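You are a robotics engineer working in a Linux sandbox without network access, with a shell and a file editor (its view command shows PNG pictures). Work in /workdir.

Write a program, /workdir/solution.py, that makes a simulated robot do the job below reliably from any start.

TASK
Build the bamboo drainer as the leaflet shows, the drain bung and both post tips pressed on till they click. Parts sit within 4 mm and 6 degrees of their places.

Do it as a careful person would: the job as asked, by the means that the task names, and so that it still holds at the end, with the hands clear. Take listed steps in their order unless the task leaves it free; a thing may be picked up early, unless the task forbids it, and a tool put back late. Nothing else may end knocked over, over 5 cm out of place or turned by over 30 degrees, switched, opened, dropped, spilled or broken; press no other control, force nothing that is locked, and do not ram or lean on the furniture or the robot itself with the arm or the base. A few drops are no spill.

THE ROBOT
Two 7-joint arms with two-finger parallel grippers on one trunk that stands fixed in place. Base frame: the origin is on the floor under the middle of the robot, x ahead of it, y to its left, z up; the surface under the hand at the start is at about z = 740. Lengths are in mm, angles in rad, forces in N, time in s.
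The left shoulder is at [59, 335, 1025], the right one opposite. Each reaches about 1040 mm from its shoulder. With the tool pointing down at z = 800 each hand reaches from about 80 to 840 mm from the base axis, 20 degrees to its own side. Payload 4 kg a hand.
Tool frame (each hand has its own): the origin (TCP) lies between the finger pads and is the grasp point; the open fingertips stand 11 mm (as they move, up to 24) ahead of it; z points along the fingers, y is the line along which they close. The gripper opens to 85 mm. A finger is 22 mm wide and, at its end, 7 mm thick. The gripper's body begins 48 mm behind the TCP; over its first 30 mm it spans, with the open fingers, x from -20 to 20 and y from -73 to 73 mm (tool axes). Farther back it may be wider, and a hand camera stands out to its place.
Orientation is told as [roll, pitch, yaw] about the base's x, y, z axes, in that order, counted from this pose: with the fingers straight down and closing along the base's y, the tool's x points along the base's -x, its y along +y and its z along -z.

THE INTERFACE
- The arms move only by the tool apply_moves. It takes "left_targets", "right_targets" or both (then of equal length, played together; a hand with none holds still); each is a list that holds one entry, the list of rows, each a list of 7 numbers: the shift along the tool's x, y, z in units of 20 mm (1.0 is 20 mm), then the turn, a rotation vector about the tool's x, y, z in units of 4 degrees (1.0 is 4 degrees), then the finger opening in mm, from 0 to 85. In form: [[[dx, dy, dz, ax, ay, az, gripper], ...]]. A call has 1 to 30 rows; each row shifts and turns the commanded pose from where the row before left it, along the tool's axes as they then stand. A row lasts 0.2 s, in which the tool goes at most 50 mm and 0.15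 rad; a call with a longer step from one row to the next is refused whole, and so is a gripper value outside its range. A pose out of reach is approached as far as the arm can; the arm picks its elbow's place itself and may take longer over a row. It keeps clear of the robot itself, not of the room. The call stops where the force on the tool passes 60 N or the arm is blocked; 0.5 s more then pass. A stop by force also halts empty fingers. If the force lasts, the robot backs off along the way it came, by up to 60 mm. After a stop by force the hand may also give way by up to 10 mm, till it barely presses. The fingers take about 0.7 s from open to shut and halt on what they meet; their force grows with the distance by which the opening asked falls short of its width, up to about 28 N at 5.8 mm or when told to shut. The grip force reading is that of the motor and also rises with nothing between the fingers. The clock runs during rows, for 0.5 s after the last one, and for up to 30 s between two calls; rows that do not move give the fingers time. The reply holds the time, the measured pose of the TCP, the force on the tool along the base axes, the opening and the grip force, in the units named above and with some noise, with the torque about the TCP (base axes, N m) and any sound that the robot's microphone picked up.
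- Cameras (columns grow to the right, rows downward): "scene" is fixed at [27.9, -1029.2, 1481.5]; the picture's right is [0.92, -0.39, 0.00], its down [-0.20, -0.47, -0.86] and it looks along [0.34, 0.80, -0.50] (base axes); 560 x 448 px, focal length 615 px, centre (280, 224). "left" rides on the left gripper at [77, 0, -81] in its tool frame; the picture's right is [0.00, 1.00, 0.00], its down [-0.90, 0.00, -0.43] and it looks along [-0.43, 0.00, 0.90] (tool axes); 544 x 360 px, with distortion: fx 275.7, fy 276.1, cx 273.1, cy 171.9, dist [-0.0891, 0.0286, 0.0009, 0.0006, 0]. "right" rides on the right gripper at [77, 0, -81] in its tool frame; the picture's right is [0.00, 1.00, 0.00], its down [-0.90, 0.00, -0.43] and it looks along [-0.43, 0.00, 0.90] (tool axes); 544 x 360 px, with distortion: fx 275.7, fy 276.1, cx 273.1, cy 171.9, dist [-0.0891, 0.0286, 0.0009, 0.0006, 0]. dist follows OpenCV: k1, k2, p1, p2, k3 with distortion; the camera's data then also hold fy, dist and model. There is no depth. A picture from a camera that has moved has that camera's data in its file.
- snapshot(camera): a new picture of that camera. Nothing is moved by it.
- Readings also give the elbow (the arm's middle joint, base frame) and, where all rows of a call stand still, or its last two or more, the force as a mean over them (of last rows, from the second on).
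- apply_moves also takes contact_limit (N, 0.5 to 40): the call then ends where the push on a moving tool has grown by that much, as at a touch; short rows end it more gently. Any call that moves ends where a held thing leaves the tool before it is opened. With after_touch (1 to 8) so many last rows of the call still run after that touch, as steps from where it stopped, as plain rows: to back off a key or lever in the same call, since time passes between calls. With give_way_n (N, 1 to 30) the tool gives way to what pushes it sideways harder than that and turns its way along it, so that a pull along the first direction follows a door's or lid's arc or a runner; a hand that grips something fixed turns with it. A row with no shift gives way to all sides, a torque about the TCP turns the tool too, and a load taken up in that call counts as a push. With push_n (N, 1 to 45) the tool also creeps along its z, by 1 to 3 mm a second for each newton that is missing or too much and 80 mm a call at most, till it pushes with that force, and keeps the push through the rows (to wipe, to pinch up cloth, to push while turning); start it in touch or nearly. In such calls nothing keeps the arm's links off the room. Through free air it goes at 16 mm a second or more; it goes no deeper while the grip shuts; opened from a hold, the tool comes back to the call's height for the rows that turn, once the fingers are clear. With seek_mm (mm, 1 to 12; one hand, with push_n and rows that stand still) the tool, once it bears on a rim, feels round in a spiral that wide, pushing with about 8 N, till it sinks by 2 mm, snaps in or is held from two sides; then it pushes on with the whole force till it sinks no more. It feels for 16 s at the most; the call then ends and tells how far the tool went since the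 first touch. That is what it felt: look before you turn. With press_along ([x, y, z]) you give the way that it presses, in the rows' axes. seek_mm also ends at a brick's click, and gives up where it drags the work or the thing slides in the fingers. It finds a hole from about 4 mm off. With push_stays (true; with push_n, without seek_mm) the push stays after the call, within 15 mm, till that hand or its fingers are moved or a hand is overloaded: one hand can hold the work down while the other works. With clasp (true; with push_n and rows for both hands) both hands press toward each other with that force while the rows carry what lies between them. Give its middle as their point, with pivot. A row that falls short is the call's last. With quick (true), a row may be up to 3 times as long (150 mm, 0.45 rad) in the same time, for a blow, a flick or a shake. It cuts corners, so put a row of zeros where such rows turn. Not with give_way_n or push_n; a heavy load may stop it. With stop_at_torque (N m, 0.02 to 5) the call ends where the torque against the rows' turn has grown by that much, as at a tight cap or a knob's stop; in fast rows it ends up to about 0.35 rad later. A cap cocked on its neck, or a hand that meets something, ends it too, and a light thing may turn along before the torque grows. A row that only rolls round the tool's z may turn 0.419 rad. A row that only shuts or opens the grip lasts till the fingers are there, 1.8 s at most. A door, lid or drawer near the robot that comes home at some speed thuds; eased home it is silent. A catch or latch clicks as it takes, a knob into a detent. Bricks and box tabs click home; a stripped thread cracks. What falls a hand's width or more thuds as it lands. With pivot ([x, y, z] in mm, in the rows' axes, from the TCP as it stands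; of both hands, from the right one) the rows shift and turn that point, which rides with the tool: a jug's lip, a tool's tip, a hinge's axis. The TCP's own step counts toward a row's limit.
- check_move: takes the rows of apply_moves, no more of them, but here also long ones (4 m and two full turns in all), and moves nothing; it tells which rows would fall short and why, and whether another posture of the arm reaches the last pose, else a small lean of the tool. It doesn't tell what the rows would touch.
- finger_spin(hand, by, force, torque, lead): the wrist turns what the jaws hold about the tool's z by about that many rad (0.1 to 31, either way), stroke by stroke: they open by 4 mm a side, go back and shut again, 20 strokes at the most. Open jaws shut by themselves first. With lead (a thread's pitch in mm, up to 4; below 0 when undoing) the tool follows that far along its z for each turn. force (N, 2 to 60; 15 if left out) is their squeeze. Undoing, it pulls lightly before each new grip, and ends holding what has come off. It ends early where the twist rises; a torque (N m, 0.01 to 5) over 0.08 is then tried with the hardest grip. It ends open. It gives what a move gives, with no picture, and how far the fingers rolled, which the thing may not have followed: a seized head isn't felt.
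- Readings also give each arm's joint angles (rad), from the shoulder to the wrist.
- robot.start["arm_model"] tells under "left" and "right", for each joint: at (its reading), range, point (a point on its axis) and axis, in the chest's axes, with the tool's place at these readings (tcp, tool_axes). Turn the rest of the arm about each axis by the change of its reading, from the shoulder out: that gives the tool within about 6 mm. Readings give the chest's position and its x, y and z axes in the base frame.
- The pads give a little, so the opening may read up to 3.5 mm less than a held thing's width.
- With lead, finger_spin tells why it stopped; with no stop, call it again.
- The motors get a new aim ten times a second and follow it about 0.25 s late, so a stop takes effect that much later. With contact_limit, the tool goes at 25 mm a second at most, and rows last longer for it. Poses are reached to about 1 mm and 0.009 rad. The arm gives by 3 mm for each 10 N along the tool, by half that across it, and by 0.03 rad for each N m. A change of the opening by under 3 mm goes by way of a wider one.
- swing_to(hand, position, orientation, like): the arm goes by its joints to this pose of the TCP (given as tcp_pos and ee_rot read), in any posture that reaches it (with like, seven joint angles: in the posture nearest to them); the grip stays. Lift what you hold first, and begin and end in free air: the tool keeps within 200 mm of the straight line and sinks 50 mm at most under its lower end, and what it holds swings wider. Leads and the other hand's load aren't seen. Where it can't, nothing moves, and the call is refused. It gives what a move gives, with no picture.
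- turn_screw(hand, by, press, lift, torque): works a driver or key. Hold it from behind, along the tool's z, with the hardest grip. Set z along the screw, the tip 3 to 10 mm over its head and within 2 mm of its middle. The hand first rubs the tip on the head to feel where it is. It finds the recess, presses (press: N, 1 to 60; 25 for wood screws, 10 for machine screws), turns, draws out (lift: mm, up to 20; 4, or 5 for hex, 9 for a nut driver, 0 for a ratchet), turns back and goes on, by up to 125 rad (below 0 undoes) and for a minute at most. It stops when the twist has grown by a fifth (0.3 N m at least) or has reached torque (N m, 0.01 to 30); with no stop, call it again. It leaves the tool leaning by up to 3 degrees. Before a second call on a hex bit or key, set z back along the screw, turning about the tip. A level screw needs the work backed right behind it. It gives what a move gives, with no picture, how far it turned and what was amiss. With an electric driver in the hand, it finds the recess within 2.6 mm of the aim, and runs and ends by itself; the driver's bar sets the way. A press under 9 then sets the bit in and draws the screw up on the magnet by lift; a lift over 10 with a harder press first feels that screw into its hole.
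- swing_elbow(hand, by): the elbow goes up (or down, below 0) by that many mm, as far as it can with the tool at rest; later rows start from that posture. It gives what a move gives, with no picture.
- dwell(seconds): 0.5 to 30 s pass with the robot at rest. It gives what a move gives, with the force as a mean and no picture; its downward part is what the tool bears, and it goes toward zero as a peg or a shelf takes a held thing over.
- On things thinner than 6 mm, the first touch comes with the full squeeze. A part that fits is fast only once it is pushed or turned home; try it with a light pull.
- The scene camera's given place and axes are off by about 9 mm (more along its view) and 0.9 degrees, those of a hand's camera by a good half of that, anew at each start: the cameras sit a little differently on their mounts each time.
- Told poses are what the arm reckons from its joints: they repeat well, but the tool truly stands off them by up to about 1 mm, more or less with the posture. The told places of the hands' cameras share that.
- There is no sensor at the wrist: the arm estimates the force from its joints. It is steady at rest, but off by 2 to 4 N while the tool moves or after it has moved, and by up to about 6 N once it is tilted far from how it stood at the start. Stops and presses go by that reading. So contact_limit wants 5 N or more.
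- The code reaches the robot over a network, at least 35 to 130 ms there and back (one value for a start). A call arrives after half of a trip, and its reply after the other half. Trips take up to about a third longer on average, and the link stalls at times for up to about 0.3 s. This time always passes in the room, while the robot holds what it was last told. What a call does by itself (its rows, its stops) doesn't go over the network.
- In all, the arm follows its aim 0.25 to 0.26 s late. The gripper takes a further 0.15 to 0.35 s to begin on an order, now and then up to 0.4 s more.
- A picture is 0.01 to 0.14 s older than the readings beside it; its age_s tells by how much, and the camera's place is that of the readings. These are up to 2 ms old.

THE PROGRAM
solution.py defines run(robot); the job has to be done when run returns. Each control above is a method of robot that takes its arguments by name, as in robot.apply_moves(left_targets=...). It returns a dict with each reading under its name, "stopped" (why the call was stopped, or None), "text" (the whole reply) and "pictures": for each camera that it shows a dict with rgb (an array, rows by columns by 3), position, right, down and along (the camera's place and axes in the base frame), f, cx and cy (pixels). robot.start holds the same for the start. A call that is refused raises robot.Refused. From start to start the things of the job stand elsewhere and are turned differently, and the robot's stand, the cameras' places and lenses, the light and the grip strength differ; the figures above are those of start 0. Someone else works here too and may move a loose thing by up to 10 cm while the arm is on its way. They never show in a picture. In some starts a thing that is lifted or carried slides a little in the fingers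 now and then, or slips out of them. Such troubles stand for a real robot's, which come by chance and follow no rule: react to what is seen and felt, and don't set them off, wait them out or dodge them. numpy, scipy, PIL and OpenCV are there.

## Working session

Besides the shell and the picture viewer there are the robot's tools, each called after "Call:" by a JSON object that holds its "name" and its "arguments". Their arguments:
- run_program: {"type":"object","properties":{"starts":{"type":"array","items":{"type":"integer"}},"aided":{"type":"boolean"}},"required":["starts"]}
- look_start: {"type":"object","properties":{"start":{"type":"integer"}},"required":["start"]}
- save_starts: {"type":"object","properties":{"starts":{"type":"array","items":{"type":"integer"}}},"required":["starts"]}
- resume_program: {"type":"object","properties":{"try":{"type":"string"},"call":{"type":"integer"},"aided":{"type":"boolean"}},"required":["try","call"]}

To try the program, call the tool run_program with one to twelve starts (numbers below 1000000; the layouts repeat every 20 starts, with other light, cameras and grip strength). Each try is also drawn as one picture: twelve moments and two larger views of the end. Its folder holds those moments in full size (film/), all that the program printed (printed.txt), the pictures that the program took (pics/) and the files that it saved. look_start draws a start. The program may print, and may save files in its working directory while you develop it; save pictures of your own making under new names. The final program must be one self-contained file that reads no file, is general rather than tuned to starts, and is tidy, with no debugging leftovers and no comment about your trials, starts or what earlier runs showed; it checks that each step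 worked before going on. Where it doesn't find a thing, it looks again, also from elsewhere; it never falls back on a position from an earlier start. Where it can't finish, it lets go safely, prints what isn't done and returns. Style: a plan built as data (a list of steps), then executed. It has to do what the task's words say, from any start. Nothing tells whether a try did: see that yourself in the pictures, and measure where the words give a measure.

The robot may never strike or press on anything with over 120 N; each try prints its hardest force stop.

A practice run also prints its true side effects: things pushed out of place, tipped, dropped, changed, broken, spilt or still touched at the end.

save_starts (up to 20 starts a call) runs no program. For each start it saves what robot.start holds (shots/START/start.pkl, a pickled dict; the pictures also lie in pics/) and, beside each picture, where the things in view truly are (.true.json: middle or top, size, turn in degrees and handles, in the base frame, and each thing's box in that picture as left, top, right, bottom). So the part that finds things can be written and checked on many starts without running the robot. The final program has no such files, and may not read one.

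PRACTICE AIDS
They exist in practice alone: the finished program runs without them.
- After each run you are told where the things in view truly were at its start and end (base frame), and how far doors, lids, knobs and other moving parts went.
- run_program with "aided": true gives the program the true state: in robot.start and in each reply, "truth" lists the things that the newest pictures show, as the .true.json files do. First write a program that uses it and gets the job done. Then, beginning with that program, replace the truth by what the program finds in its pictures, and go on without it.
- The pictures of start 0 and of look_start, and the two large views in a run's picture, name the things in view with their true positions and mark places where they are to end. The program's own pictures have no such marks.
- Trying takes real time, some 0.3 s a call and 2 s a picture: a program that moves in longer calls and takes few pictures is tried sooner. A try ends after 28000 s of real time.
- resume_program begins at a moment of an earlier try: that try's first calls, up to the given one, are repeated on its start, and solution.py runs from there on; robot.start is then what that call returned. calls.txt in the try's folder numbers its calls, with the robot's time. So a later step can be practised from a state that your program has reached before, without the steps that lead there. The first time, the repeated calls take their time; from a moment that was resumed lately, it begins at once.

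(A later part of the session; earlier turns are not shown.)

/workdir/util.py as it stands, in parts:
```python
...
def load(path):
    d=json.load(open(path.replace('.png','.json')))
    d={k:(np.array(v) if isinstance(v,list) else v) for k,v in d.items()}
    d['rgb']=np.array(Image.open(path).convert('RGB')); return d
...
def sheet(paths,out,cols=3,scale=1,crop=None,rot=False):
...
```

```bash
cd /workdir && cat src/d_find.py off.py devlog.py t_find.py lib0.py solution.py
```

```text
# ---------------------------------------------------------------- finding things on the table

CELL = 3.0
AREA = np.stack(np.meshgrid(np.arange(150, 880, CELL), np.arange(-620, 620, CELL), [0.0], indexing="ij"), -1)[:, :, 0]
ON_TABLE = (5, 5, 0, 0, 0, 0.2)


def from_above(views, measure, heights):
    """A map of the table: the least that a measure is at these heights over each cell, as a mean of the views."""
    total, count = 0.0, 0.3
    for view in views:
        image = measure(view).astype(np.float32)
        spots = [view.project(AREA + (TABLE + height) * Z) for height in heights]
        seen = np.all([view.shows(uv) for uv in spots], 0)
        total, count = total + seen * np.min([sample(image, uv) for uv in spots], 0), count + seen
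    return (total / count).astype(np.float32)


def likely_places(layers, yaws, count, apart=24):
    """The poses at which a pattern fits best. Each of its layers is (map, points, weight)."""
    scores = []
    for yaw in yaws:
        scores.append(0)
        for chart, points, weight in layers:
            cells = np.round(level(0, 0, 0, yaw)(points)[:, :2] / CELL).astype(int)
            half = np.abs(cells).max()
            kernel = np.zeros((2 * half + 1, 2 * half + 1), np.float32)
            np.add.at(kernel, tuple((cells + half).T), weight / len(points))
            scores[-1] = scores[-1] + cv2.filter2D(chart, -1, kernel, borderType=cv2.BORDER_CONSTANT)
    best, which, found = np.max(scores, 0), np.argmax(scores, 0), []
    while len(found) < count and best.max() > 0.25:
        cell = np.unravel_index(best.argmax(), best.shape)
        found.append(level(*AREA[cell][:2], TABLE, yaws[which[cell]]))
        best[np.linalg.norm(AREA - AREA[cell], axis=2) < apart] = 0
    return found


def rings(*radii):
    return lathe(*[(r, 0) for r in radii])


def frame_of(length, width):
    """Points along the sides of a rectangle."""
    return np.r_[box(np.linspace(-length / 2, length / 2, 15), (-width / 2, width / 2), [0]),
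                 box((-length / 2, length / 2), np.linspace(-width / 2, width / 2, 9), [0])]


def guess_base(views):
    teal = from_above(views, lambda v: v.tone("teal"), [8])
    places = likely_places([(teal, frame_of(290, 190), 1), (teal, frame_of(310, 210), -1)], np.r_[0:180:2] * DEG, 1)
    return [[place, place @ level(0, 0, 0, np.pi)] for place in places]


def guess_rail(views):
    wood = from_above(views, lambda v: v.tone("wood") * np.clip(5 - v.tone("dark"), 0, 1), [22])
    holes = box(PEG_HOLES + STUD_HOLES, [0], [0])
    layers = [(wood, frame_of(186, 18), 1), (wood, frame_of(206, 48), -0.7), (wood, holes, -0.5)]
    return [[place] for place in likely_places(layers, np.r_[0:180:2] * DEG, 8, 22)]


def guess_tip(views):
    orange = from_above(views, lambda v: v.tone("orange"), [3, 18])
    return [[place] for place in likely_places([(orange, rings(3, 8), 1), (orange, rings(18), -1)], [0], 5)]


def blackness(view):
    return np.clip((view.tone("dark") - 3) / 2, 0, 1) * (np.ptp(view.rgb, axis=2) < 0.2 * view.rgb.max(2) + 8)


def guess_bung(views):
    black = from_above(views, blackness, [10, 22])
    return [[place] for place in likely_places([(black, rings(3, 8), 1), (black, rings(20), -2)], [0], 6)]


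def guess_cup(views):
    def edges(view):
        return np.clip(cv2.morphologyEx(view.tone("dark"), cv2.MORPH_GRADIENT, np.ones((3, 3))) / 2, 0, 1)

    rim = from_above(views, edges, [88])
    return [[place] for place in likely_places([(rim, rings(26.5), 1.5), (rim, rings(12, 18, 38), -1.5)], [0], 6)]


def guess_divider(views):
    teal = from_above(views, lambda v: v.tone("teal"), [5, 35, 70, 100])
    places = likely_places([(teal, rings(0, 5), 1), (teal, rings(34), -1)], [0], 3)
    return [[place @ level(0, 0, 0, yaw) for yaw in np.r_[0:90:10] * DEG] for place in places]


def guess_leaflet(views):
    teal = from_above(views, lambda v: v.tone("teal"), [40])
    places = likely_places([(teal, frame_of(45, 92), 1), (teal, frame_of(100, 120), -1)], [0], 4, 40)
    return [[place @ level(x, 0, 0, yaw) for yaw in np.r_[-12:13:3] * DEG for x in (-10, 10)] for place in places]


GUESSES = {"base": guess_base, "rail": guess_rail, "tip": guess_tip, "bung": guess_bung, "cup": guess_cup,
           "divider": guess_divider, "leaflet": guess_leaflet}


def find_standing(kind, views, clutter=None):
    """The things of this kind that stand on the table, as (pose, quality), the clearest first."""
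    found = []
    for guesses in GUESSES[kind](views):
        tried = [best_of(views, SHAPES[kind], guess, around(guess, 9, 3)) for guess in guesses]
        found.append(refine(views, SHAPES[kind], max(tried, key=lambda hit: hit[1])[0], ON_TABLE, None, clutter))
    found.sort(key=lambda hit: -hit[1])
    return [(pose, quality) for i, (pose, quality) in enumerate(found)
            if Clutter([other(bulk(kind)) for other, _ in found[:i]]).gaps(pose(10 * Z), 6) == 6]


def find_rack(views, slots):
    """The poses that the rack may have, given the slots that are filled, as (pose, quality)."""
    def brownness(view):
        return view.rgb[..., 0] > np.maximum(1.15 * view.rgb[..., 1], 1.2 * view.rgb[..., 2])

    brown = from_above(views, brownness, [25])
    wood = cv2.blur(from_above(views, lambda v: v.tone("wood"), [35, 60, 88]), (3, 3))
    layers = [(brown, frame_of(238, 72), 1), (brown, frame_of(272, 104), -1)]
    layers += [(wood, [at], 0.1) for kind, at in slots if kind == "peg"]
    shape = SHAPES["rack"] + [(SHAPES[kind][0][0], [np.maximum(SHAPES[kind][0][1][0], (-9, -9, 20)) + at])
                              for kind, at in slots]
    found = []
    for place in likely_places(layers, np.r_[0:360:4] * DEG, 1):
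        for guess in (place, place @ level(0, 0, 0, np.pi)):
            pose, _ = best_of(views, shape, guess, around(guess, 8, 2, np.r_[-3:4] * DEG))
            found.append(refine(views, shape, pose, ON_TABLE))
    return sorted(found, key=lambda hit: -hit[1])


# ---------------------------------------------------------------- where a camera sits on its hand

def pad_faces(opening):
    tip = reach_of_fingers(opening) + 0.7
    rim = [(11.2, tip - 38.7), (11.2, tip - 4), (10, tip - 1.2), (7.2, tip)]
    return [("dark", [np.array([(s * x, side * (opening / 2 + 0.3), z) for x, z in rim for s in (-1, 1)])])
            for side in (-1, 1)]


def mount_from_pads(views, mount, shifts, play):
    """The camera's mount, shifted so that the finger pads lie where the pictures show them."""
    for view in views:
        view.camera, view.fingers = mount, np.zeros_like(view.fingers)
    pads = pad_faces(views[0].opening)
    shift, _ = best_of(views, pads, Pose(), [Pose(mount.R @ shift) for shift in shifts])
    return mount.shifted(-refine(views, pads, shift, play)[0].p)


def rough_mount(views, mount):
    across, along = np.arange(-14.4, 14.5, 1.2), np.arange(-24, 24.1, 2)
    return mount_from_pads(views, mount, product(across, across, along), (3, 3, 3, 0, 0, 0))


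def calibrate(views, things, mount):
    """Fits the camera's mount together with the poses of things on the table, given as (shape, pose)."""
    shapes, poses = zip(*things)
    for width in (5.0, 3.0, 2.0, 1.5):
        for view in views:
            view.remount(mount)
        marks = [(i, Match(view, shapes[i], pose, width)) for view in views for i, pose in enumerate(poses)]

        def unpack(x):
            return (Pose(mount.p + (x[0], x[1], 0), mount.R @ turn(x[3:6] / 100)),
                    [level(*(pose.p + (dx, dy, x[2])), pose.yaw + yaw / 100)
                     for pose, (dx, dy, yaw) in zip(poses, x[6:].reshape(-1, 3))])

        def residuals(x):
            seat, moved = unpack(x)
            return np.concatenate([m.misses(moved[i], m.view.tool @ seat) * m.clear for i, m in marks] + [x / 20])

        start = np.zeros(6 + 3 * len(poses))
        mount, poses = unpack(least_squares(residuals, start, loss="cauchy", f_scale=width / 4, max_nfev=12).x)
    raised = mount_from_pads(views[::2], mount, [(0, 0, 0)], (0, 0, 3, 0, 0, 0))
    return raised, [pose.shifted((mount.p - raised.p) * Z) for pose in poses]
"""offline helpers: exec src, rebuild views from a run"""
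import glob as _g, pickle, json, time
from util import sheet
def dbg(*a):
    with np.printoptions(precision=2, suppress=True, linewidth=200): print(*[round(float(x),2) if isinstance(x,(float,np.floating)) else x for x in a])
for _f in sorted(_g.glob('/workdir/src/*.py')): exec(compile(open(_f).read(),_f,'exec'))
from PIL import Image
np.set_printoptions(suppress=True,linewidth=200,precision=2)
_R0=np.diag([-1.,1,-1])
M0=Pose((77,0,-81.6),np.array([[0,1,0],[-.90245,0,-.4308],[-.4308,0,.90245]]).T)
def tool_of(d,h): return Pose(d[h+'_tcp_pos'],Rotation.from_euler('xyz',d[h+'_ee_rot']).as_matrix()@_R0)
def run_views(run,hand,mount=None,only=None):
    log=pickle.load(open(f'runs/{run}/calls.pkl','rb')); files=sorted(_g.glob(f'runs/{run}/pics/*_{hand}.png'),key=lambda f:int(f.split('/')[-1].split('_')[0])); out=[];k=0;cast=None
    for i,(n,kw,d) in enumerate(log):
        if 't' in d and hand+'_tcp_pos' in d: last=d
        if hand in d['pictures']:
            f=files[k];k+=1
            if only is not None and i not in only and cast is not None: continue
            p=dict(d['pictures'][hand]);p['rgb']=np.array(Image.open(f).convert('RGB'))
            if cast is None: cast=colour_cast(p['rgb'])
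            if only is not None and i not in only: continue
            v=View(p,tool_of(last,hand),last[hand+'_opening'],mount or M0,cast);v.pic=p;v.call=i;v.file=f;out.append(v)
    return out
def truth(s):
    seen={}
    for cam in ['scene','right','left']:
        for t in json.load(open(f'shots/{s%20}/pics/000_{cam}.true.json'))['things']: seen[(t['name'],tuple(t['centre']))]=t
    out={}
    for t in seen.values(): out.setdefault(t['name'].split()[-1],[]).append(level(*t['centre'][:2],t['foot_top_z'][0],t['yaw']*DEG))
    return out
def draw(v,items,k=3,crop=None,fingers=False):
    im=cv2.resize(v.pic['rgb'],None,fx=k,fy=k,interpolation=cv2.INTER_CUBIC);allp=[]
    for shape,pose in items:
        m=Match(v,SHAPES[shape] if isinstance(shape,str) else shape,pose,1.5)
        if not len(m.points): continue
        uv=v.project(pose(m.points));allp.append(uv)
        for q,h in zip(uv,m.hits(pose)): cv2.circle(im,tuple(np.round((q+.5)*k-.5).astype(int).tolist()),1 if k>1 else 0,(0,255,0) if h>.5 else (255,0,255),-1)
    if fingers: cv2.drawContours(im,cv2.findContours(cv2.resize(v.fingers,None,fx=k,fy=k,interpolation=0),1,2)[0],-1,(255,255,0),1)
    if crop and allp:
        a=np.concatenate(allp);c=((a.min(0)+a.max(0))/2*k); im=cv2.getRectSubPix(im,(crop,crop),tuple(c.tolist()))
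    return im


# ---- practice only: record every call and reply
import pickle as _pk, contextlib as _cl, traceback as _tb, sys as _sys
class _Rec:
    def __init__(s, r):
        s._r = r; s.start = r.start; s.Refused = r.Refused; s.log = [('start', {}, s._slim(r.start))]
    def _slim(s, d):
        d = dict(d); d['pictures'] = {k: {a: b for a, b in v.items() if a != 'rgb'} for k, v in (d.get('pictures') or {}).items()}
        return d
    def __getattr__(s, n):
        def f(**k):
            d = getattr(s._r, n)(**k); s.log.append((n, k, s._slim(d))); _S['n'] = len(s.log)-1
            if 't' in d: _S['t'] = d['t']
            if 'truth' in d: _S['truth'] = d['truth']
            return d
        return f
_S = {'n': 0, 't': 0, 'f': None}
def dbg(*a):
    with np.printoptions(precision=2, suppress=True, linewidth=200):
        print(f"[{_S['n']} {_S['t']:.0f}s]", *[round(float(x), 2) if isinstance(x, (float, np.floating)) else x for x in a], file=_S['f'] or _sys.stdout, flush=True)
_run = run
def run(robot):
    rec = _Rec(robot); _S['f'] = open('log.txt', 'w')
    try:
        _run(rec)
    except Exception:
        _tb.print_exc(file=_S['f']); print('CRASH', _tb.format_exc()[-600:])
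    finally:
        _pk.dump(rec.log, open('calls.pkl', 'wb')); _S['f'].close()
from off import *
import sys
from t_dims import dims
ob={};ims=[];out={}
for s in (1,4,5,11,12,15,16,17):
    T=truth(s);V={};t0=time.time()
    for h in ('right','left'):
        vs=run_views(f'008_start{s}',h)[1:];n=len(vs)-6
        m=rough_mount(vs[:3],M0)
        for v in vs: v.remount(m)
        if h=='right': b=find_standing('base',vs[:n]); base=b[0][0]
        if abs(wrap(vs[-3].tool.yaw))<.3:
            m,ps=calibrate(vs,[(SHAPES['base'][1:],base)]+[(SHAPES['rail'],p) for p in T['rail']],m); print(s,h,ps[0].p-T['base'][0].p,end=' ')
            for v in vs: v.tool=v.tool.shifted((TABLE-ps[0].p[2])*Z); v.remount(m)
        V[h]=vs
    print()
    sv=V['right'][:4]+V['left'][:3]+V['right'][4:7]
    items=[];cl=[]
    for k,n in (('base',1),('leaflet',1),('rail',2),('cup',1),('divider',1),('tip',2),('bung',1)):
        t1=time.time();f=find_standing(k,sv,Clutter(cl)); items+=[(k,p) for p,q in f[:n]]; cl+=[p(bulk(k)) for p,q in f[:n]]
        print('  ',k,' '.join('(%.0f %.0f %.0f) %.2f'%(p.p[0],p.p[1],p.yaw/DEG,q) for p,q in f[:n]),'|%.2f'%f[n][1] if len(f)>n else '',end=';')
    p,q=find_rack(V['left'][:3]+[V['right'][3]],RACK_SLOTS)[0];items+=[('rack',p)]+[(k,p@Pose(at)) for k,at in RACK_SLOTS]
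    print('\n   rack',p.p-np.mean([t.p for t in T['peg']+T['post']],0),round(p.yaw/DEG-T['peg'][0].yaw/DEG-90,1),round(q,2),round(time.time()-t0))
    for k,p in items: ob.setdefault(k,[]).extend((v,p) for v in (V['left'][:3] if k in('rack',) else V['right']))
    out[s]=([(k,p.p,p.R) for k,p in items],{h:[(v.tool.p,v.tool.R,v.camera.p,v.camera.R) for v in V[h]] for h in V})
    if s in (5,17): ims+=[draw(V['right'][0],items,2)[:560],draw(V['left'][0],items,2)[:560,200:850]]
pickle.dump(out,open('tmp/found.pkl','wb'))
Image.fromarray(np.vstack([np.hstack(ims[:2]),np.hstack(ims[2:])])).save('tmp/a.png')

dims('rack',0,0,ob['rack'],'xyabh',3)
import numpy as np, json, pickle
from scipy.spatial.transform import Rotation as Rot
R0 = np.diag([-1., 1., -1.])
def rpy(r=0., p=0., y=0.):
    return Rot.from_euler('xyz', [r, p, y]).as_matrix() @ R0
class Bot:
    def __init__(s, robot):
        s.r = robot; s.last = robot.start
        s.grip = {h: min(85., robot.start[h+'_opening']) for h in ('left','right')}
    def pose(s, h):
        return np.array(s.last[h+'_tcp_pos'], float), rpy(*s.last[h+'_ee_rot'])
    def rows(s, h, p, R, g, step=45., astep=0.14):
        p0, Ra = s.pose(h)
        w = Rot.from_matrix(Ra.T @ R).as_rotvec()
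        n = int(max(1, np.ceil(np.linalg.norm(p-p0)/step), np.ceil(np.linalg.norm(w)/astep)))
        out = []
        for i in range(n):
            Ri = Ra @ Rot.from_rotvec(w*i/n).as_matrix()
            out.append([*map(float, Ri.T @ (p-p0)/n/20), *map(float, np.degrees(w/n)/4), float(g)])
        return out
    def go(s, h, p, R=None, g=None, step=45., hold=0, **kw):
        if g is not None: s.grip[h] = g
        if R is None: R = s.pose(h)[1]
        rows = s.rows(h, np.array(p, float), R, s.grip[h], step) + [[0]*6+[s.grip[h]]]*hold
        while rows:
            s.last = s.r.apply_moves(**{h+'_targets': [rows[:30]]}, **kw); rows = rows[30:]
            if s.last['stopped']: break
        q, Q = s.pose(h)
        print(h, 'go', np.round(p,1), 'err', np.round(q-p,1), np.round(Rot.from_matrix(Q@R.T).as_rotvec(),4), 'F', s.last[h+'_contact_force'], 'op', s.last[h+'_opening'], s.last['stopped'], 't', s.last['t'], list(s.last.get('pictures',{})))
        return s.last
    def snap(s, c):
        return s.r.snapshot(camera=c)['pictures'][c]
import numpy as np, json, pickle
from scipy.spatial.transform import Rotation as Rot
R0 = np.diag([-1., 1., -1.])
def rpy(r=0., p=0., y=0.):
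    return Rot.from_euler('xyz', [r, p, y]).as_matrix() @ R0
class Bot:
    def __init__(s, robot):
        s.r = robot; s.last = robot.start
        s.grip = {h: min(85., robot.start[h+'_opening']) for h in ('left','right')}
    def pose(s, h):
        return np.array(s.last[h+'_tcp_pos'], float), rpy(*s.last[h+'_ee_rot'])
    def rows(s, h, p, R, g, step=45., astep=0.14):
        p0, Ra = s.pose(h)
        w = Rot.from_matrix(Ra.T @ R).as_rotvec()
        n = int(max(1, np.ceil(np.linalg.norm(p-p0)/step), np.ceil(np.linalg.norm(w)/astep)))
        out = []
        for i in range(n):
            Ri = Ra @ Rot.from_rotvec(w*i/n).as_matrix()
            out.append([*map(float, Ri.T @ (p-p0)/n/20), *map(float, np.degrees(w/n)/4), float(g)])
        return out
    def go(s, h, p, R=None, g=None, step=45., hold=0, **kw):
        if g is not None: s.grip[h] = g
        if R is None: R = s.pose(h)[1]
        rows = s.rows(h, np.array(p, float), R, s.grip[h], step) + [[0]*6+[s.grip[h]]]*hold
        while rows:
            s.last = s.r.apply_moves(**{h+'_targets': [rows[:30]]}, **kw); rows = rows[30:]
            if s.last['stopped']: break
        q, Q = s.pose(h)
        print(h, 'go', np.round(p,1), 'err', np.round(q-p,1), np.round(Rot.from_matrix(Q@R.T).as_rotvec(),4), 'F', s.last[h+'_contact_force'], 'op', s.last[h+'_opening'], s.last['stopped'], 't', s.last['t'], list(s.last.get('pictures',{})))
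        return s.last
    def snap(s, c):
        return s.r.snapshot(camera=c)['pictures'][c]
def run(robot):
  import contextlib
  with contextlib.redirect_stdout(_S['f']):
    b = Bot(robot)
    c = [t for t in robot.start['truth'] if t['name']=='drainer base'][0]['centre']
    Y = lambda a: rpy(0,0,np.radians(a))
    b.go('left', [380,560,1080], Y(50))
    for h,s in (('right',-1),('left',1)):
        for x,y in ([(560,-80),(560,-330),(330,-330),(330,-80)] if s<0 else [(330,300),(560,300),(330,60)]):
            b.go(h,[x,y,1080],Y(0),hold=1); b.snap(h)
        for z,a in [(990,0),(990,90),(990,175),(900,175),(900,90),(900,0)]:
            b.go(h,[c[0]-20,c[1]-20,z],Y(s*a),hold=1); b.snap(h); print(b.last[h+'_joint angles'], b.last[h+'_elbow'])
        b.go(h,[c[0]-20,c[1]-20,1080],Y(0))
        b.go(h,[380,s*560,1080],Y(s*50))


# ---- practice only: record every call and reply
import pickle as _pk, contextlib as _cl, traceback as _tb, sys as _sys
class _Rec:
    def __init__(s, r):
        s._r = r; s.start = r.start; s.Refused = r.Refused; s.log = [('start', {}, s._slim(r.start))]
    def _slim(s, d):
        d = dict(d); d['pictures'] = {k: {a: b for a, b in v.items() if a != 'rgb'} for k, v in (d.get('pictures') or {}).items()}
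        return d
    def __getattr__(s, n):
        def f(**k):
            d = getattr(s._r, n)(**k); s.log.append((n, k, s._slim(d))); _S['n'] = len(s.log)-1
            if 't' in d: _S['t'] = d['t']
            if 'truth' in d: _S['truth'] = d['truth']
            return d
        return f
_S = {'n': 0, 't': 0, 'f': None}
def dbg(*a):
    with np.printoptions(precision=2, suppress=True, linewidth=200):
        print(f"[{_S['n']} {_S['t']:.0f}s]", *[round(float(x), 2) if isinstance(x, (float, np.floating)) else x for x in a], file=_S['f'] or _sys.stdout, flush=True)
_run = run
def run(robot):
    rec = _Rec(robot); _S['f'] = open('log.txt', 'w')
    try:
        _run(rec)
    except Exception:
        _tb.print_exc(file=_S['f']); print('CRASH', _tb.format_exc()[-600:])
    finally:
        _pk.dump(rec.log, open('calls.pkl', 'wb')); _S['f'].close()
```

View /workdir/tmp/leaflet.png

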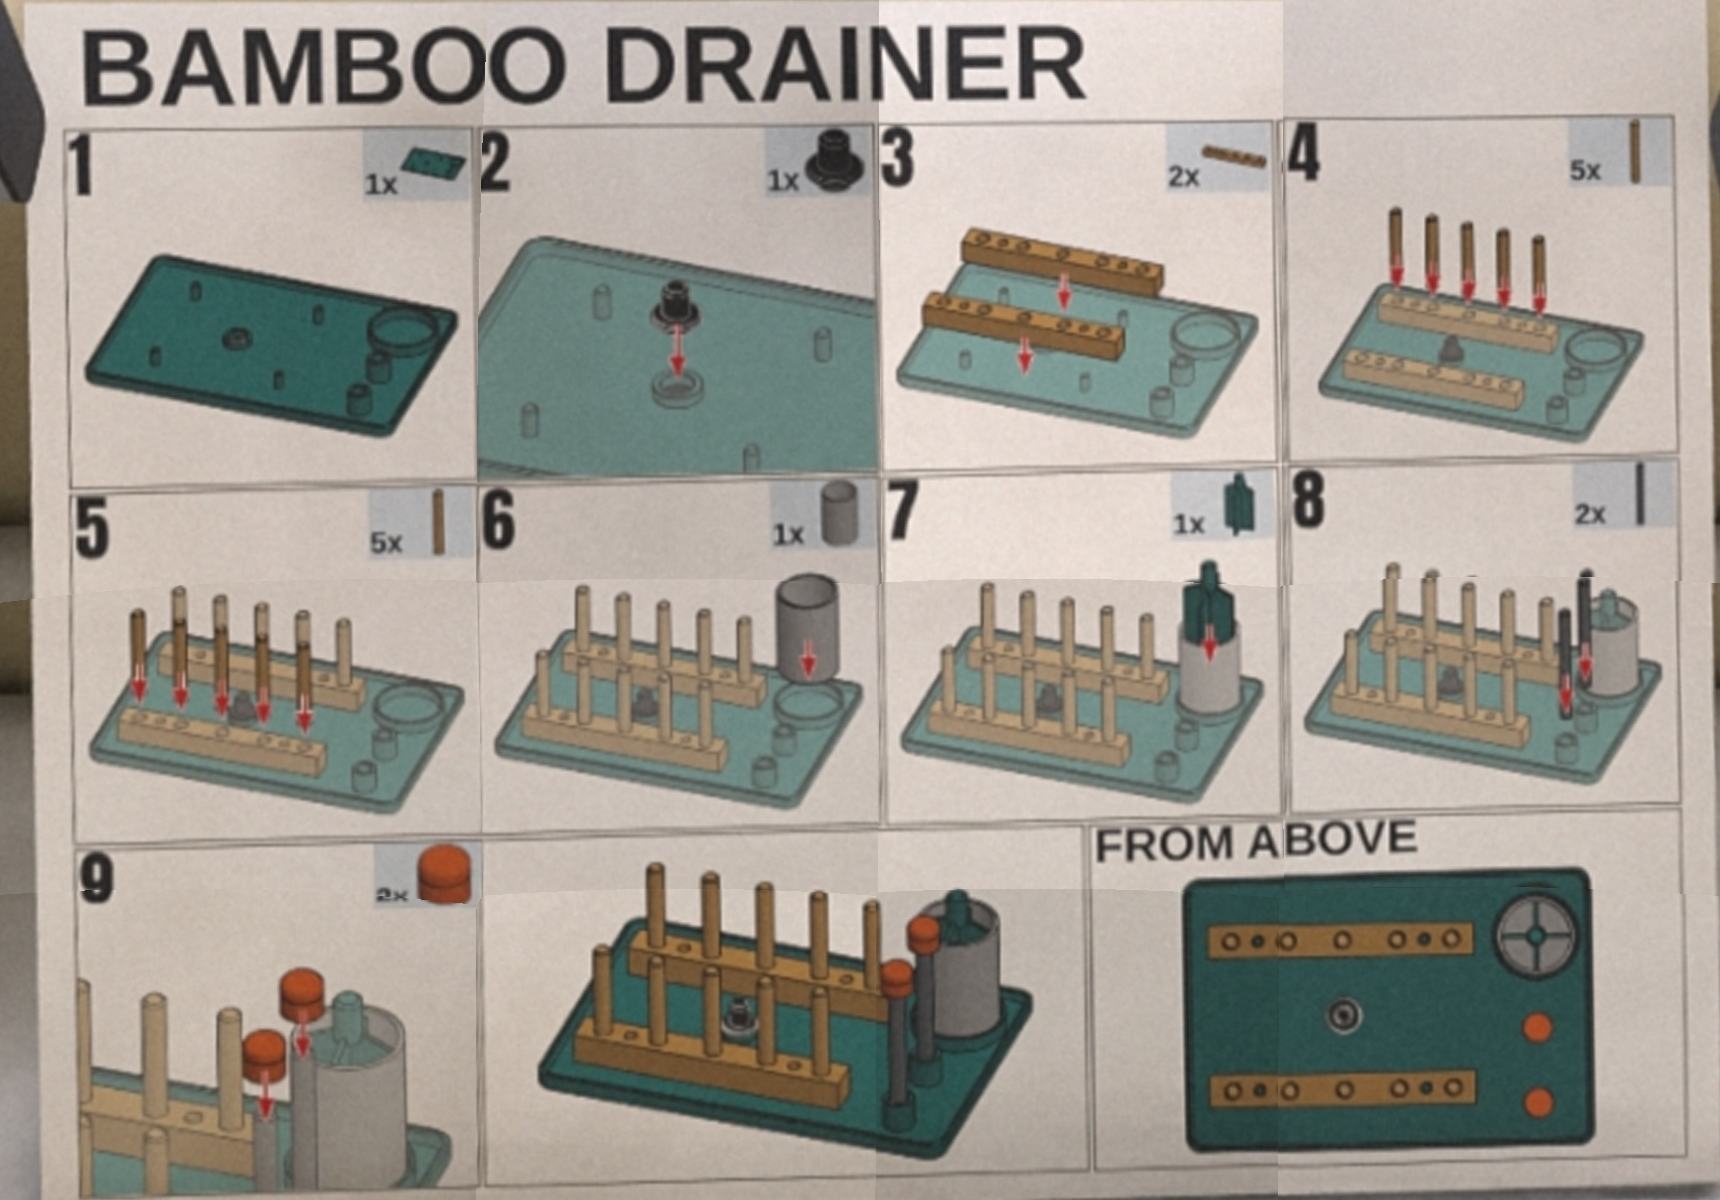

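View /workdir/start0/pics/000_scene.png

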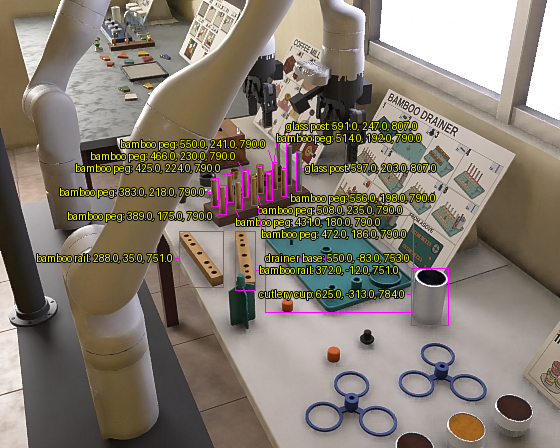

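```bash
cd /workdir && cat util.py t_dims.py && ls runs runs/007_start0/pics runs/006_start0/pics && python -c "
from util import *
import glob
fs=sorted(glob.glob('runs/007_start0/pics/*right.png'))
print(len(fs))
"; cat runs/007_start0/calls.txt | head -20; python - <<'E'
import pickle
d=pickle.load(open('/workdir/shots/0/start.pkl','rb'))
print(d.keys()); print(d['arm_model'])
E
```

```text
import numpy as np, json, cv2, glob
from PIL import Image
def load(path):
    d=json.load(open(path.replace('.png','.json')))
    d={k:(np.array(v) if isinstance(v,list) else v) for k,v in d.items()}
    d['rgb']=np.array(Image.open(path).convert('RGB')); return d
def proj(d,P):
    P=np.asarray(P,float)-d['position']
    z=P@d['along']; x=P@d['right']/z; y=P@d['down']/z
    if 'dist' in d:
        k1,k2,p1,p2,k3=d['dist']; r2=x*x+y*y; s=1+k1*r2+k2*r2*r2+k3*r2**3
        x,y=x*s+2*p1*x*y+p2*(r2+2*x*x), y*s+p1*(r2+2*y*y)+2*p2*x*y
    return np.stack([d['f']*x+d['cx'], d.get('fy',d['f'])*y+d['cy']],-1)
def sheet(paths,out,cols=3,scale=1,crop=None,rot=False):
    ims=[]
    for p in paths:
        im=Image.open(p).convert('RGB') if isinstance(p,str) else Image.fromarray(p)
        if crop: im=im.crop(crop)
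        if rot: im=im.rotate(180)
        if scale!=1: im=im.resize((int(im.width*scale),int(im.height*scale)),Image.BICUBIC)
        if isinstance(p,str):
            a=np.array(im); cv2.putText(a,p.split('/')[-1][:-4],(2,12),0,0.45,(255,255,0),1); im=Image.fromarray(a)
        ims.append(im)
    w=max(i.width for i in ims);h=max(i.height for i in ims)
    M=Image.new('RGB',(w*min(cols,len(ims)),h*((len(ims)+cols-1)//cols)))
    for k,im in enumerate(ims): M.paste(im,((k%cols)*w,(k//cols)*h))
    M.save(out)
from off import *
import sys
def calib(views,things,mount):
    for width in (6,4,2,1.5):
        ms=[(j,Match(v,SHAPES[k],p,width)) for v in views for j,(k,p) in enumerate(things)]
        def unpack(x): return mount@Pose(x[:3],turn(x[3:6]/100)),[(k,level(p.p[0]+d[0],p.p[1]+d[1],p.p[2],p.yaw+d[2]/100)) for (k,p),d in zip(things,x[6:].reshape(-1,3))]
        def res(x):
            m,th=unpack(x); return np.concatenate([mm.misses(th[j][1],mm.view.tool@m)*mm.clear for j,mm in ms])
        r=least_squares(res,np.zeros(6+3*len(things)),loss='cauchy',f_scale=width/4,max_nfev=12); mount,things=unpack(r.x)
        for v in views: v.remount(mount)
    return mount,things,np.median(abs(r.fun[r.fun!=0]))
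def dims(kind,g,i,obs,free='xyrlh',width=2):
    tone,pieces=SHAPES[kind][g];P=pieces[i];c=(P.min(0)+P.max(0))/2;e=np.ptp(P,axis=0)/2
    ms=[(Match(v,[(tone,[P])],p,width),p) for v,p in obs]
    def res(x):
        d=dict.fromkeys('xyrabhl',0.);d.update(zip(free,x));out=[]
        for m,p in ms:
            q=m.points-c; w=(q[:,2]/e[2]+1)/2 if e[2] else 1
            Q=m.points+np.stack([d['x']+q[:,0]/e[0]*(d['r']+d['a']),d['y']+q[:,1]/e[1]*(d['r']+d['b']),0*q[:,0]+w*d['h']+(1-w)*d['l']],1)
            out.append(((m.view.project(p(Q))-m.edges)*m.normals).sum(1)*m.clear)
        return np.concatenate(out+[x*.05])
    r=least_squares(res,np.zeros(len(free)),loss='cauchy',f_scale=.4);d=dict(zip(free,r.x))
    base=dict(x=c[0],y=c[1],r=e[0],a=e[0],b=e[1],l=c[2]-e[2],h=c[2]+e[2])
    print(kind,tone,i,' '.join(f'{k}={base[k]+v:.2f}' for k,v in d.items()),'n',len(r.fun),'res %.2f'%np.median(abs(r.fun[r.fun!=0])))
def sets():
    S=[]
    for s in (1,4,5,11,12,15,16,17):
        for h in ('right','left'):
            vs=run_views(f'008_start{s}',h)[1:];T=truth(s)
            if abs(wrap(vs[-3].tool.yaw))>.3: continue
            m,th,e=calib(vs,[('base',T['base'][0])]+[('rail',p) for p in T['rail']],M0);S.append((s,h,vs,m,th))
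    return S
if __name__=='__main__':
    S=sets()
    ob=[(v,th[0][1]) for s,h,vs,m,th in S for v in vs[-6:]]
    dims('base',0,0,ob,'xyablh')
    for g in (1,2):
        for i in range(4): dims('base',g,i,ob,'xyrh')
    for i in range(4): dims('base',3,i,ob)
    ob=[(v,p) for s,h,vs,m,th in S for v in vs[-6:] for k,p in th[1:]]
    dims('rail',0,0,ob,'xyablh')
    for i in (0,1,5): dims('rail',1,i,ob,'xyrh')
    SHAPES['pad']=[('any',[box((11,11.01),(s*42.6,s*49.6),(10.2-38,10.2)) for s in (-1,1)]+[box((-11,11),(s*42.6,s*49.6),(10.2-38,10.2)) for s in (-1,1)])]
    ims=[]
    for s,h,vs,m,th in S[::2][:6]:
        v=vs[-2]; f=v.fingers.copy(); v.fingers[:]=0
        im=draw(v,[([('any',[p]) for p in SHAPES['pad'][0][1]],v.tool)],3)
        cv2.drawContours(im,cv2.findContours(cv2.resize(f,None,fx=3,fy=3,interpolation=0),1,2)[0],-1,(255,255,0),1); ims.append(im[580:1080,100:700])
    sheet(ims,'tmp/a.png',3,scale=.8)
runs:
002_start1
003_start0
004_start0
005_start0
006_start0
007_start0
008_start1
008_start11
008_start12
008_start15
008_start16
008_start17
008_start4
008_start5

runs/006_start0/pics:
000_left.json
000_left.png
000_right.json
000_right.png
000_scene.json
000_scene.png
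003_right.json
003_right.png
006_right.json
006_right.png
008_right.json
008_right.png
010_right.json
010_right.png
013_right.json
013_right.png
015_right.json
015_right.png
017_right.json
017_right.png
020_right.json
020_right.png
022_right.json
022_right.png
024_right.json
024_right.png
026_right.json
026_right.png
029_right.json
029_right.png
031_right.json
031_right.png
033_right.json
033_right.png
036_right.json
036_right.png
038_right.json
038_right.png
040_right.json
040_right.png
043_right.json
043_right.png
045_right.json
045_right.png
047_right.json
047_right.png
049_right.json
049_right.png
076_right.json
076_right.png
079_right.json
079_right.png
081_right.json
081_right.png
085_left.json
085_left.png
087_left.json
087_left.png
089_left.json
089_left.png
092_left.json
092_left.png
094_left.json
094_left.png
097_left.json
097_left.png
099_left.json
099_left.png
102_left.json
102_left.png
104_left.json
104_left.png
107_left.json
107_left.png
109_left.json
109_left.png
111_left.json
111_left.png
114_left.json
114_left.png

runs/007_start0/pics:
000_left.json
000_left.png
000_right.json
000_right.png
000_scene.json
000_scene.png
006_right.json
006_right.png
011_right.json
011_right.png
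016_right.json
016_right.png
017_left.json
017_left.png
019_left.json
019_left.png
031_right.json
031_right.png
036_right.json
036_right.png
040_right.json
040_right.png
041_left.json
041_left.png
044_left.json
044_left.png
054_right.json
054_right.png
059_right.json
059_right.png
064_right.json
064_right.png
065_left.json
065_left.png
067_left.json
067_left.png
078_right.json
078_right.png
083_right.json
083_right.png
088_right.json
088_right.png
089_left.json
089_left.png
091_left.json
091_left.png
13
1 3.0 s apply_moves
2 5.9 s apply_moves
3 8.5 s apply_moves
4 10.5 s apply_moves
5 10.6 s snapshot
6 11.4 s apply_moves
7 13.3 s apply_moves
8 15.4 s apply_moves
9 15.5 s snapshot
10 17.4 s apply_moves
11 19.0 s apply_moves
12 20.2 s apply_moves
13 20.3 s snapshot
14 20.5 s snapshot
15 21.5 s apply_moves
16 21.7 s snapshot
17 22.9 s apply_moves
18 25.3 s apply_moves
19 26.7 s apply_moves
20 28.3 s apply_moves
dict_keys(['stopped', 'text', 't', 'left_tcp_pos', 'left_ee_rot', 'left_contact_force', 'left_ft_torque', 'left_opening', 'left_finger_force', 'left_joint angles', 'left_elbow', 'right_tcp_pos', 'right_ee_rot', 'right_contact_force', 'right_ft_torque', 'right_opening', 'right_finger_force', 'right_joint angles', 'right_elbow', 'chest position', 'chest axes', 'pictures', 'arm_model'])
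{'left': {'at': [-0.26721, 0.55711, -0.85347, 1.5413, 0.43511, 1.24006, 2.48657], 'range': [[-3.05433, 3.05433], [-2.19911, 2.19911], [-3.05433, 3.05433], [0.03491, 2.53073], [-3.05433, 3.05433], [-2.04204, 2.04204], [-3.05433, 3.05433]], 'point': [[60.0, 330.0, -128.4], [58.6, 335.2, 0.0], [164.2, 370.7, 178.6], [268.7, 395.0, 359.7], [422.5, 270.0, 295.0], [502.1, 208.9, 260.8], [502.3, 208.6, 93.4]], 'axis': [[0.0, 0.0, -1.0], [-0.264, 0.9645, 0.0], [0.51, 0.1396, 0.8488], [0.4434, 0.8029, -0.3984], [0.7518, -0.5752, -0.3225], [0.6078, 0.7941, 0.0007], [0.0023, -0.0009, -1.0]], 'slides': [False, False, False, False, False, False, False], 'tcp': [502.7, 208.5, -48.7], 'tool_axes': [[-1.0, -0.0017, -0.0023], [-0.0017, 1.0, -0.0009], [0.0023, -0.0009, -1.0]]}, 'right': {'at': [0.05568, 0.60109, -0.67492, 1.23203, 0.36338, 1.42611, 2.45184], 'range': [[-3.05433, 3.05433], [-2.19911, 2.19911], [-3.05433, 3.05433], [0.03491, 2.53073], [-3.05433, 3.05433], [-2.04204, 2.04204], [-3.05433, 3.05433]], 'point': [[60.0, -330.0, -128.4], [60.3, -335.4, 0.0], [179.5, -335.1, 173.5], [294.7, -323.7, 349.3], [449.8, -187.0, 321.8], [530.3, -119.9, 306.8], [530.3, -119.3, 139.3]], 'axis': [[0.0, 0.0, 1.0], [-0.0557, 0.9984, 0.0], [-0.5647, -0.0315, -0.8247], [-0.558, 0.7509, 0.3534], [-0.7612, -0.6327, 0.1424], [-0.639, 0.7692, 0.0016], [-0.0003, -0.0024, 1.0]], 'slides': [False, False, False, False, False, False, False], 'tcp': [530.3, -119.0, -2.7], 'tool_axes': [[-1.0, -0.0035, -0.0004], [-0.0035, 1.0, 0.0024], [0.0003, 0.0024, -1.0]]}}
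```

```bash
cd /workdir && python -c "
from util import *
import glob
fs=sorted(glob.glob('runs/007_start0/pics/*right.png'))[1:]
sheet(fs,'tmp/a.png',3)
"
```

```text
(no output)
```

View /workdir/tmp/a.png

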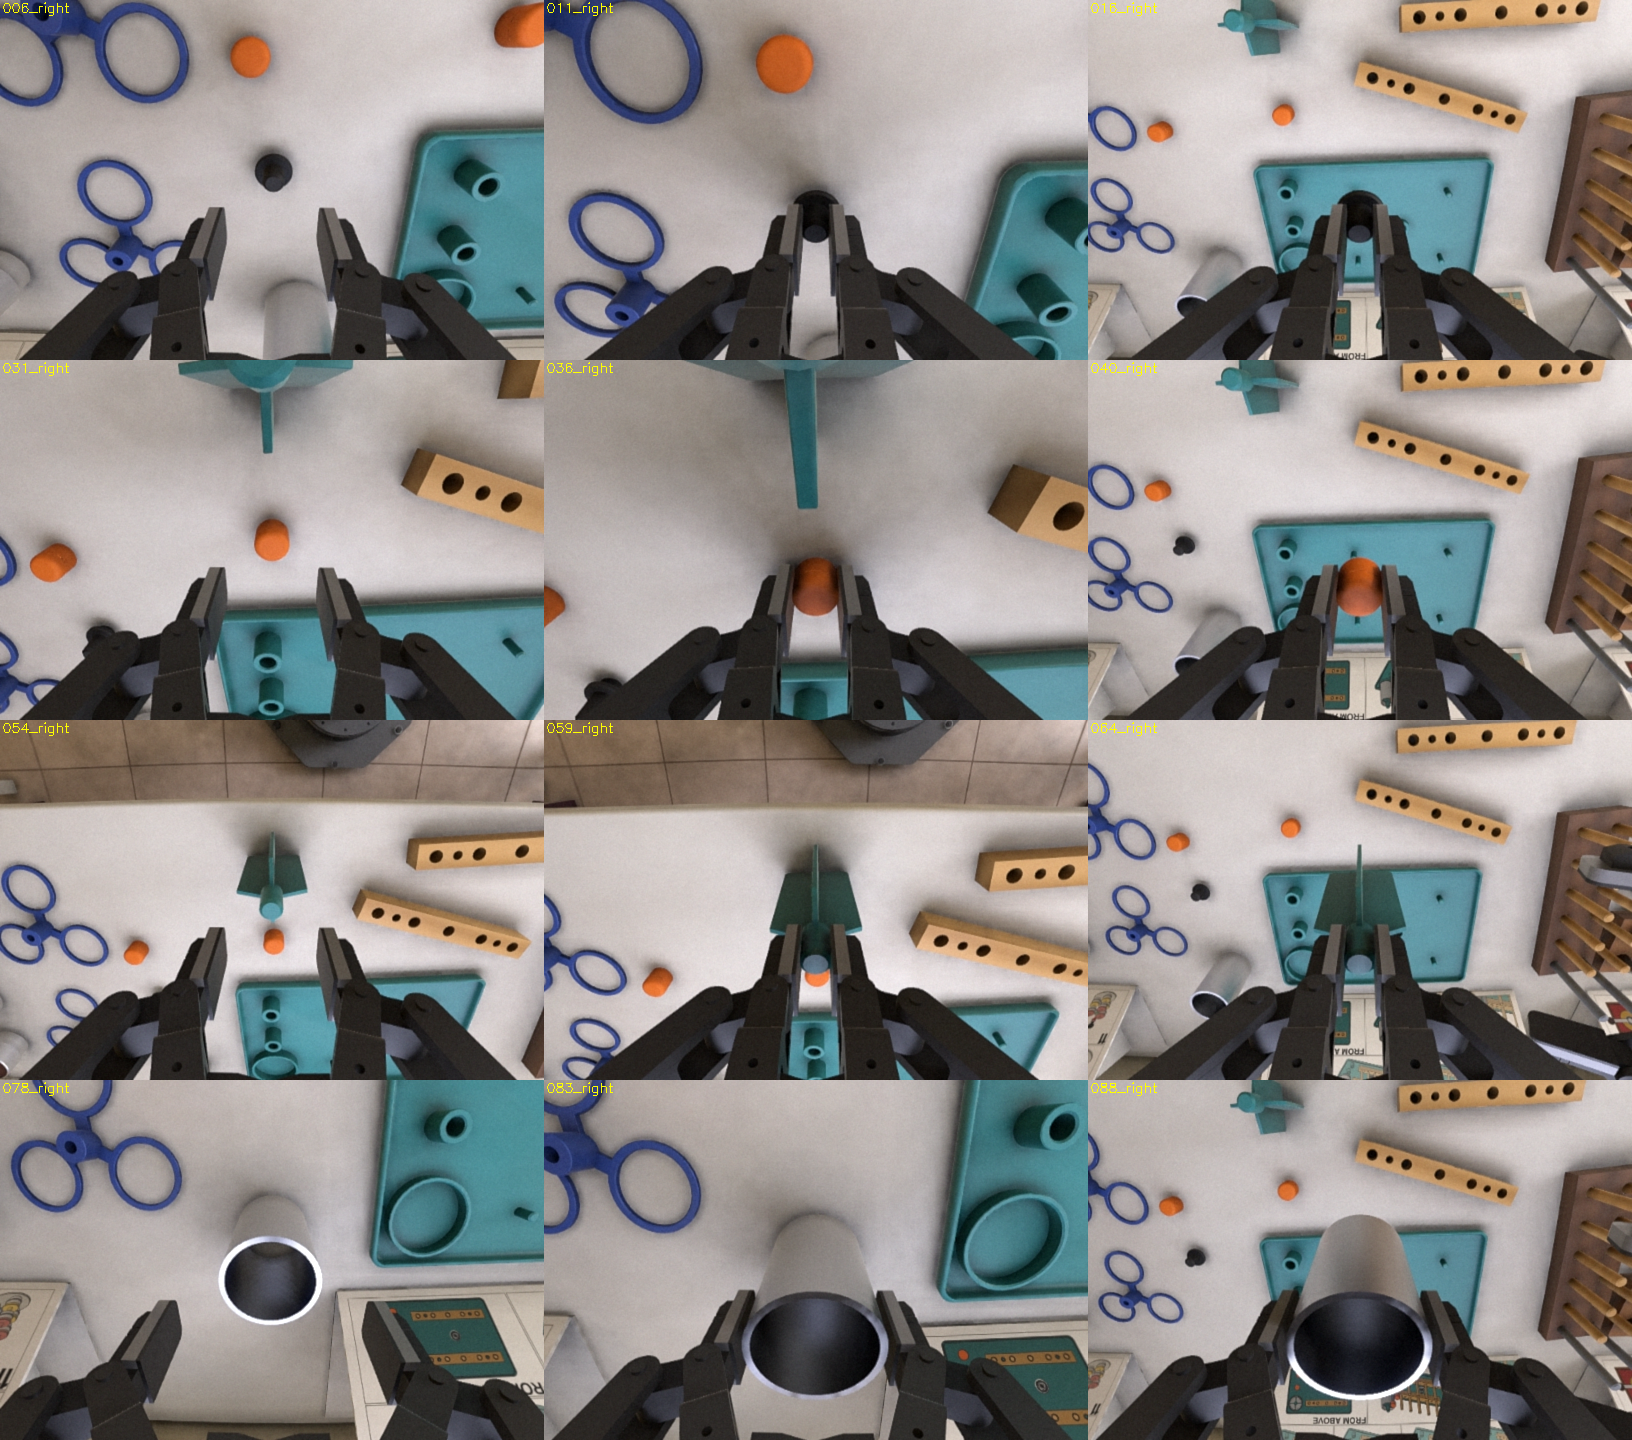

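```bash
cd /workdir && python - <<'E'
import pickle,numpy as np,glob
from util import *
for s in range(20):
    d=pickle.load(open(f'/workdir/shots/{s}/start.pkl','rb'))
    print(s,d['left_tcp_pos'],d['right_tcp_pos'],d['left_joint angles'][6],d['right_joint angles'][6],d['chest position'],d['left_elbow'][2],d['right_elbow'][2])
fs=sorted(glob.glob('runs/008_start4/pics/*left.png'))
sheet([fs[1],fs[2],'shots/4/pics/000_scene.png'],'tmp/a.png',3)
E
```

```text
0 [502.6, 208.7, 976.2] [530.5, -118.6, 1022.2] 2.487 2.452 [-0.0, 0.0, 1024.9] 1384.0 1374.1
1 [460.4, 288.6, 1081.5] [520.3, -156.8, 1039.7] 2.738 2.51 [0.2, 0.1, 1024.8] 1419.9 1388.1
2 [495.0, 223.6, 1010.1] [523.6, -144.5, 988.9] 2.328 2.506 [-0.1, -0.1, 1024.9] 1358.9 1382.0
3 [456.5, 295.2, 1073.3] [455.5, -64.7, 1025.5] 2.667 2.443 [-0.1, -0.1, 1024.9] 1410.9 1407.0
4 [507.4, 373.9, 1079.0] [533.1, -103.1, 982.5] -2.712 2.438 [0.1, 0.2, 1024.7] 1406.0 1367.1
5 [499.6, 359.3, 1054.3] [524.2, -142.8, 978.7] -2.667 2.505 [-0.0, 0.1, 1024.9] 1399.0 1379.9
6 [515.8, 355.9, 1012.0] [529.9, -119.1, 1027.3] 2.609 2.517 [0.2, -0.0, 1024.8] 1349.0 1381.9
7 [513.3, 319.6, 1058.2] [522.7, -147.9, 1003.9] -2.745 2.508 [-0.2, 0.1, 1024.7] 1393.1 1384.0
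8 [488.0, 393.0, 988.0] [376.2, 3.0, 1028.5] -2.737 2.334 [0.0, 0.1, 1024.9] 1413.2 1416.1
9 [535.1, 326.5, 976.3] [449.4, -97.0, 1042.7] 2.538 2.424 [0.1, 0.0, 1024.7] 1335.0 1413.0
10 [436.7, 146.3, 1071.6] [494.8, -226.6, 1046.3] 2.513 2.438 [0.0, 0.2, 1024.7] 1426.1 1381.1
11 [462.8, 593.1, 1056.7] [376.3, 1.3, 1002.8] -2.391 2.314 [-0.0, 0.2, 1024.7] 1405.9 1413.9
12 [536.2, 324.4, 1005.2] [450.2, -91.1, 1043.5] 2.691 2.409 [-0.0, -0.0, 1024.8] 1370.1 1411.1
13 [460.2, 477.4, 1050.1] [373.4, -46.7, 1043.9] -2.613 2.367 [0.1, 0.1, 1024.9] 1425.1 1428.1
14 [469.1, 274.2, 1018.0] [507.9, -194.3, 998.9] 2.601 2.463 [-0.0, -0.0, 1024.9] 1403.1 1383.1
15 [423.3, 462.5, 1064.1] [376.2, -9.8, 1076.4] -2.705 2.347 [0.1, -0.0, 1024.8] 1437.8 1422.0
16 [483.7, 576.3, 1014.4] [375.8, 14.9, 1033.0] -2.351 2.307 [-0.1, -0.0, 1024.8] 1391.9 1412.8
17 [460.4, 289.2, 1038.0] [372.8, -52.3, 1054.0] 2.531 2.374 [-0.0, -0.0, 1024.9] 1392.0 1430.0
18 [478.9, 257.0, 1046.8] [451.0, -85.4, 1036.3] 2.585 2.423 [0.1, -0.0, 1024.9] 1403.0 1411.0
19 [464.2, 282.7, 1011.9] [450.8, -90.9, 1065.4] 2.171 2.456 [-0.0, 0.0, 1024.9] 1303.9 1415.0
```

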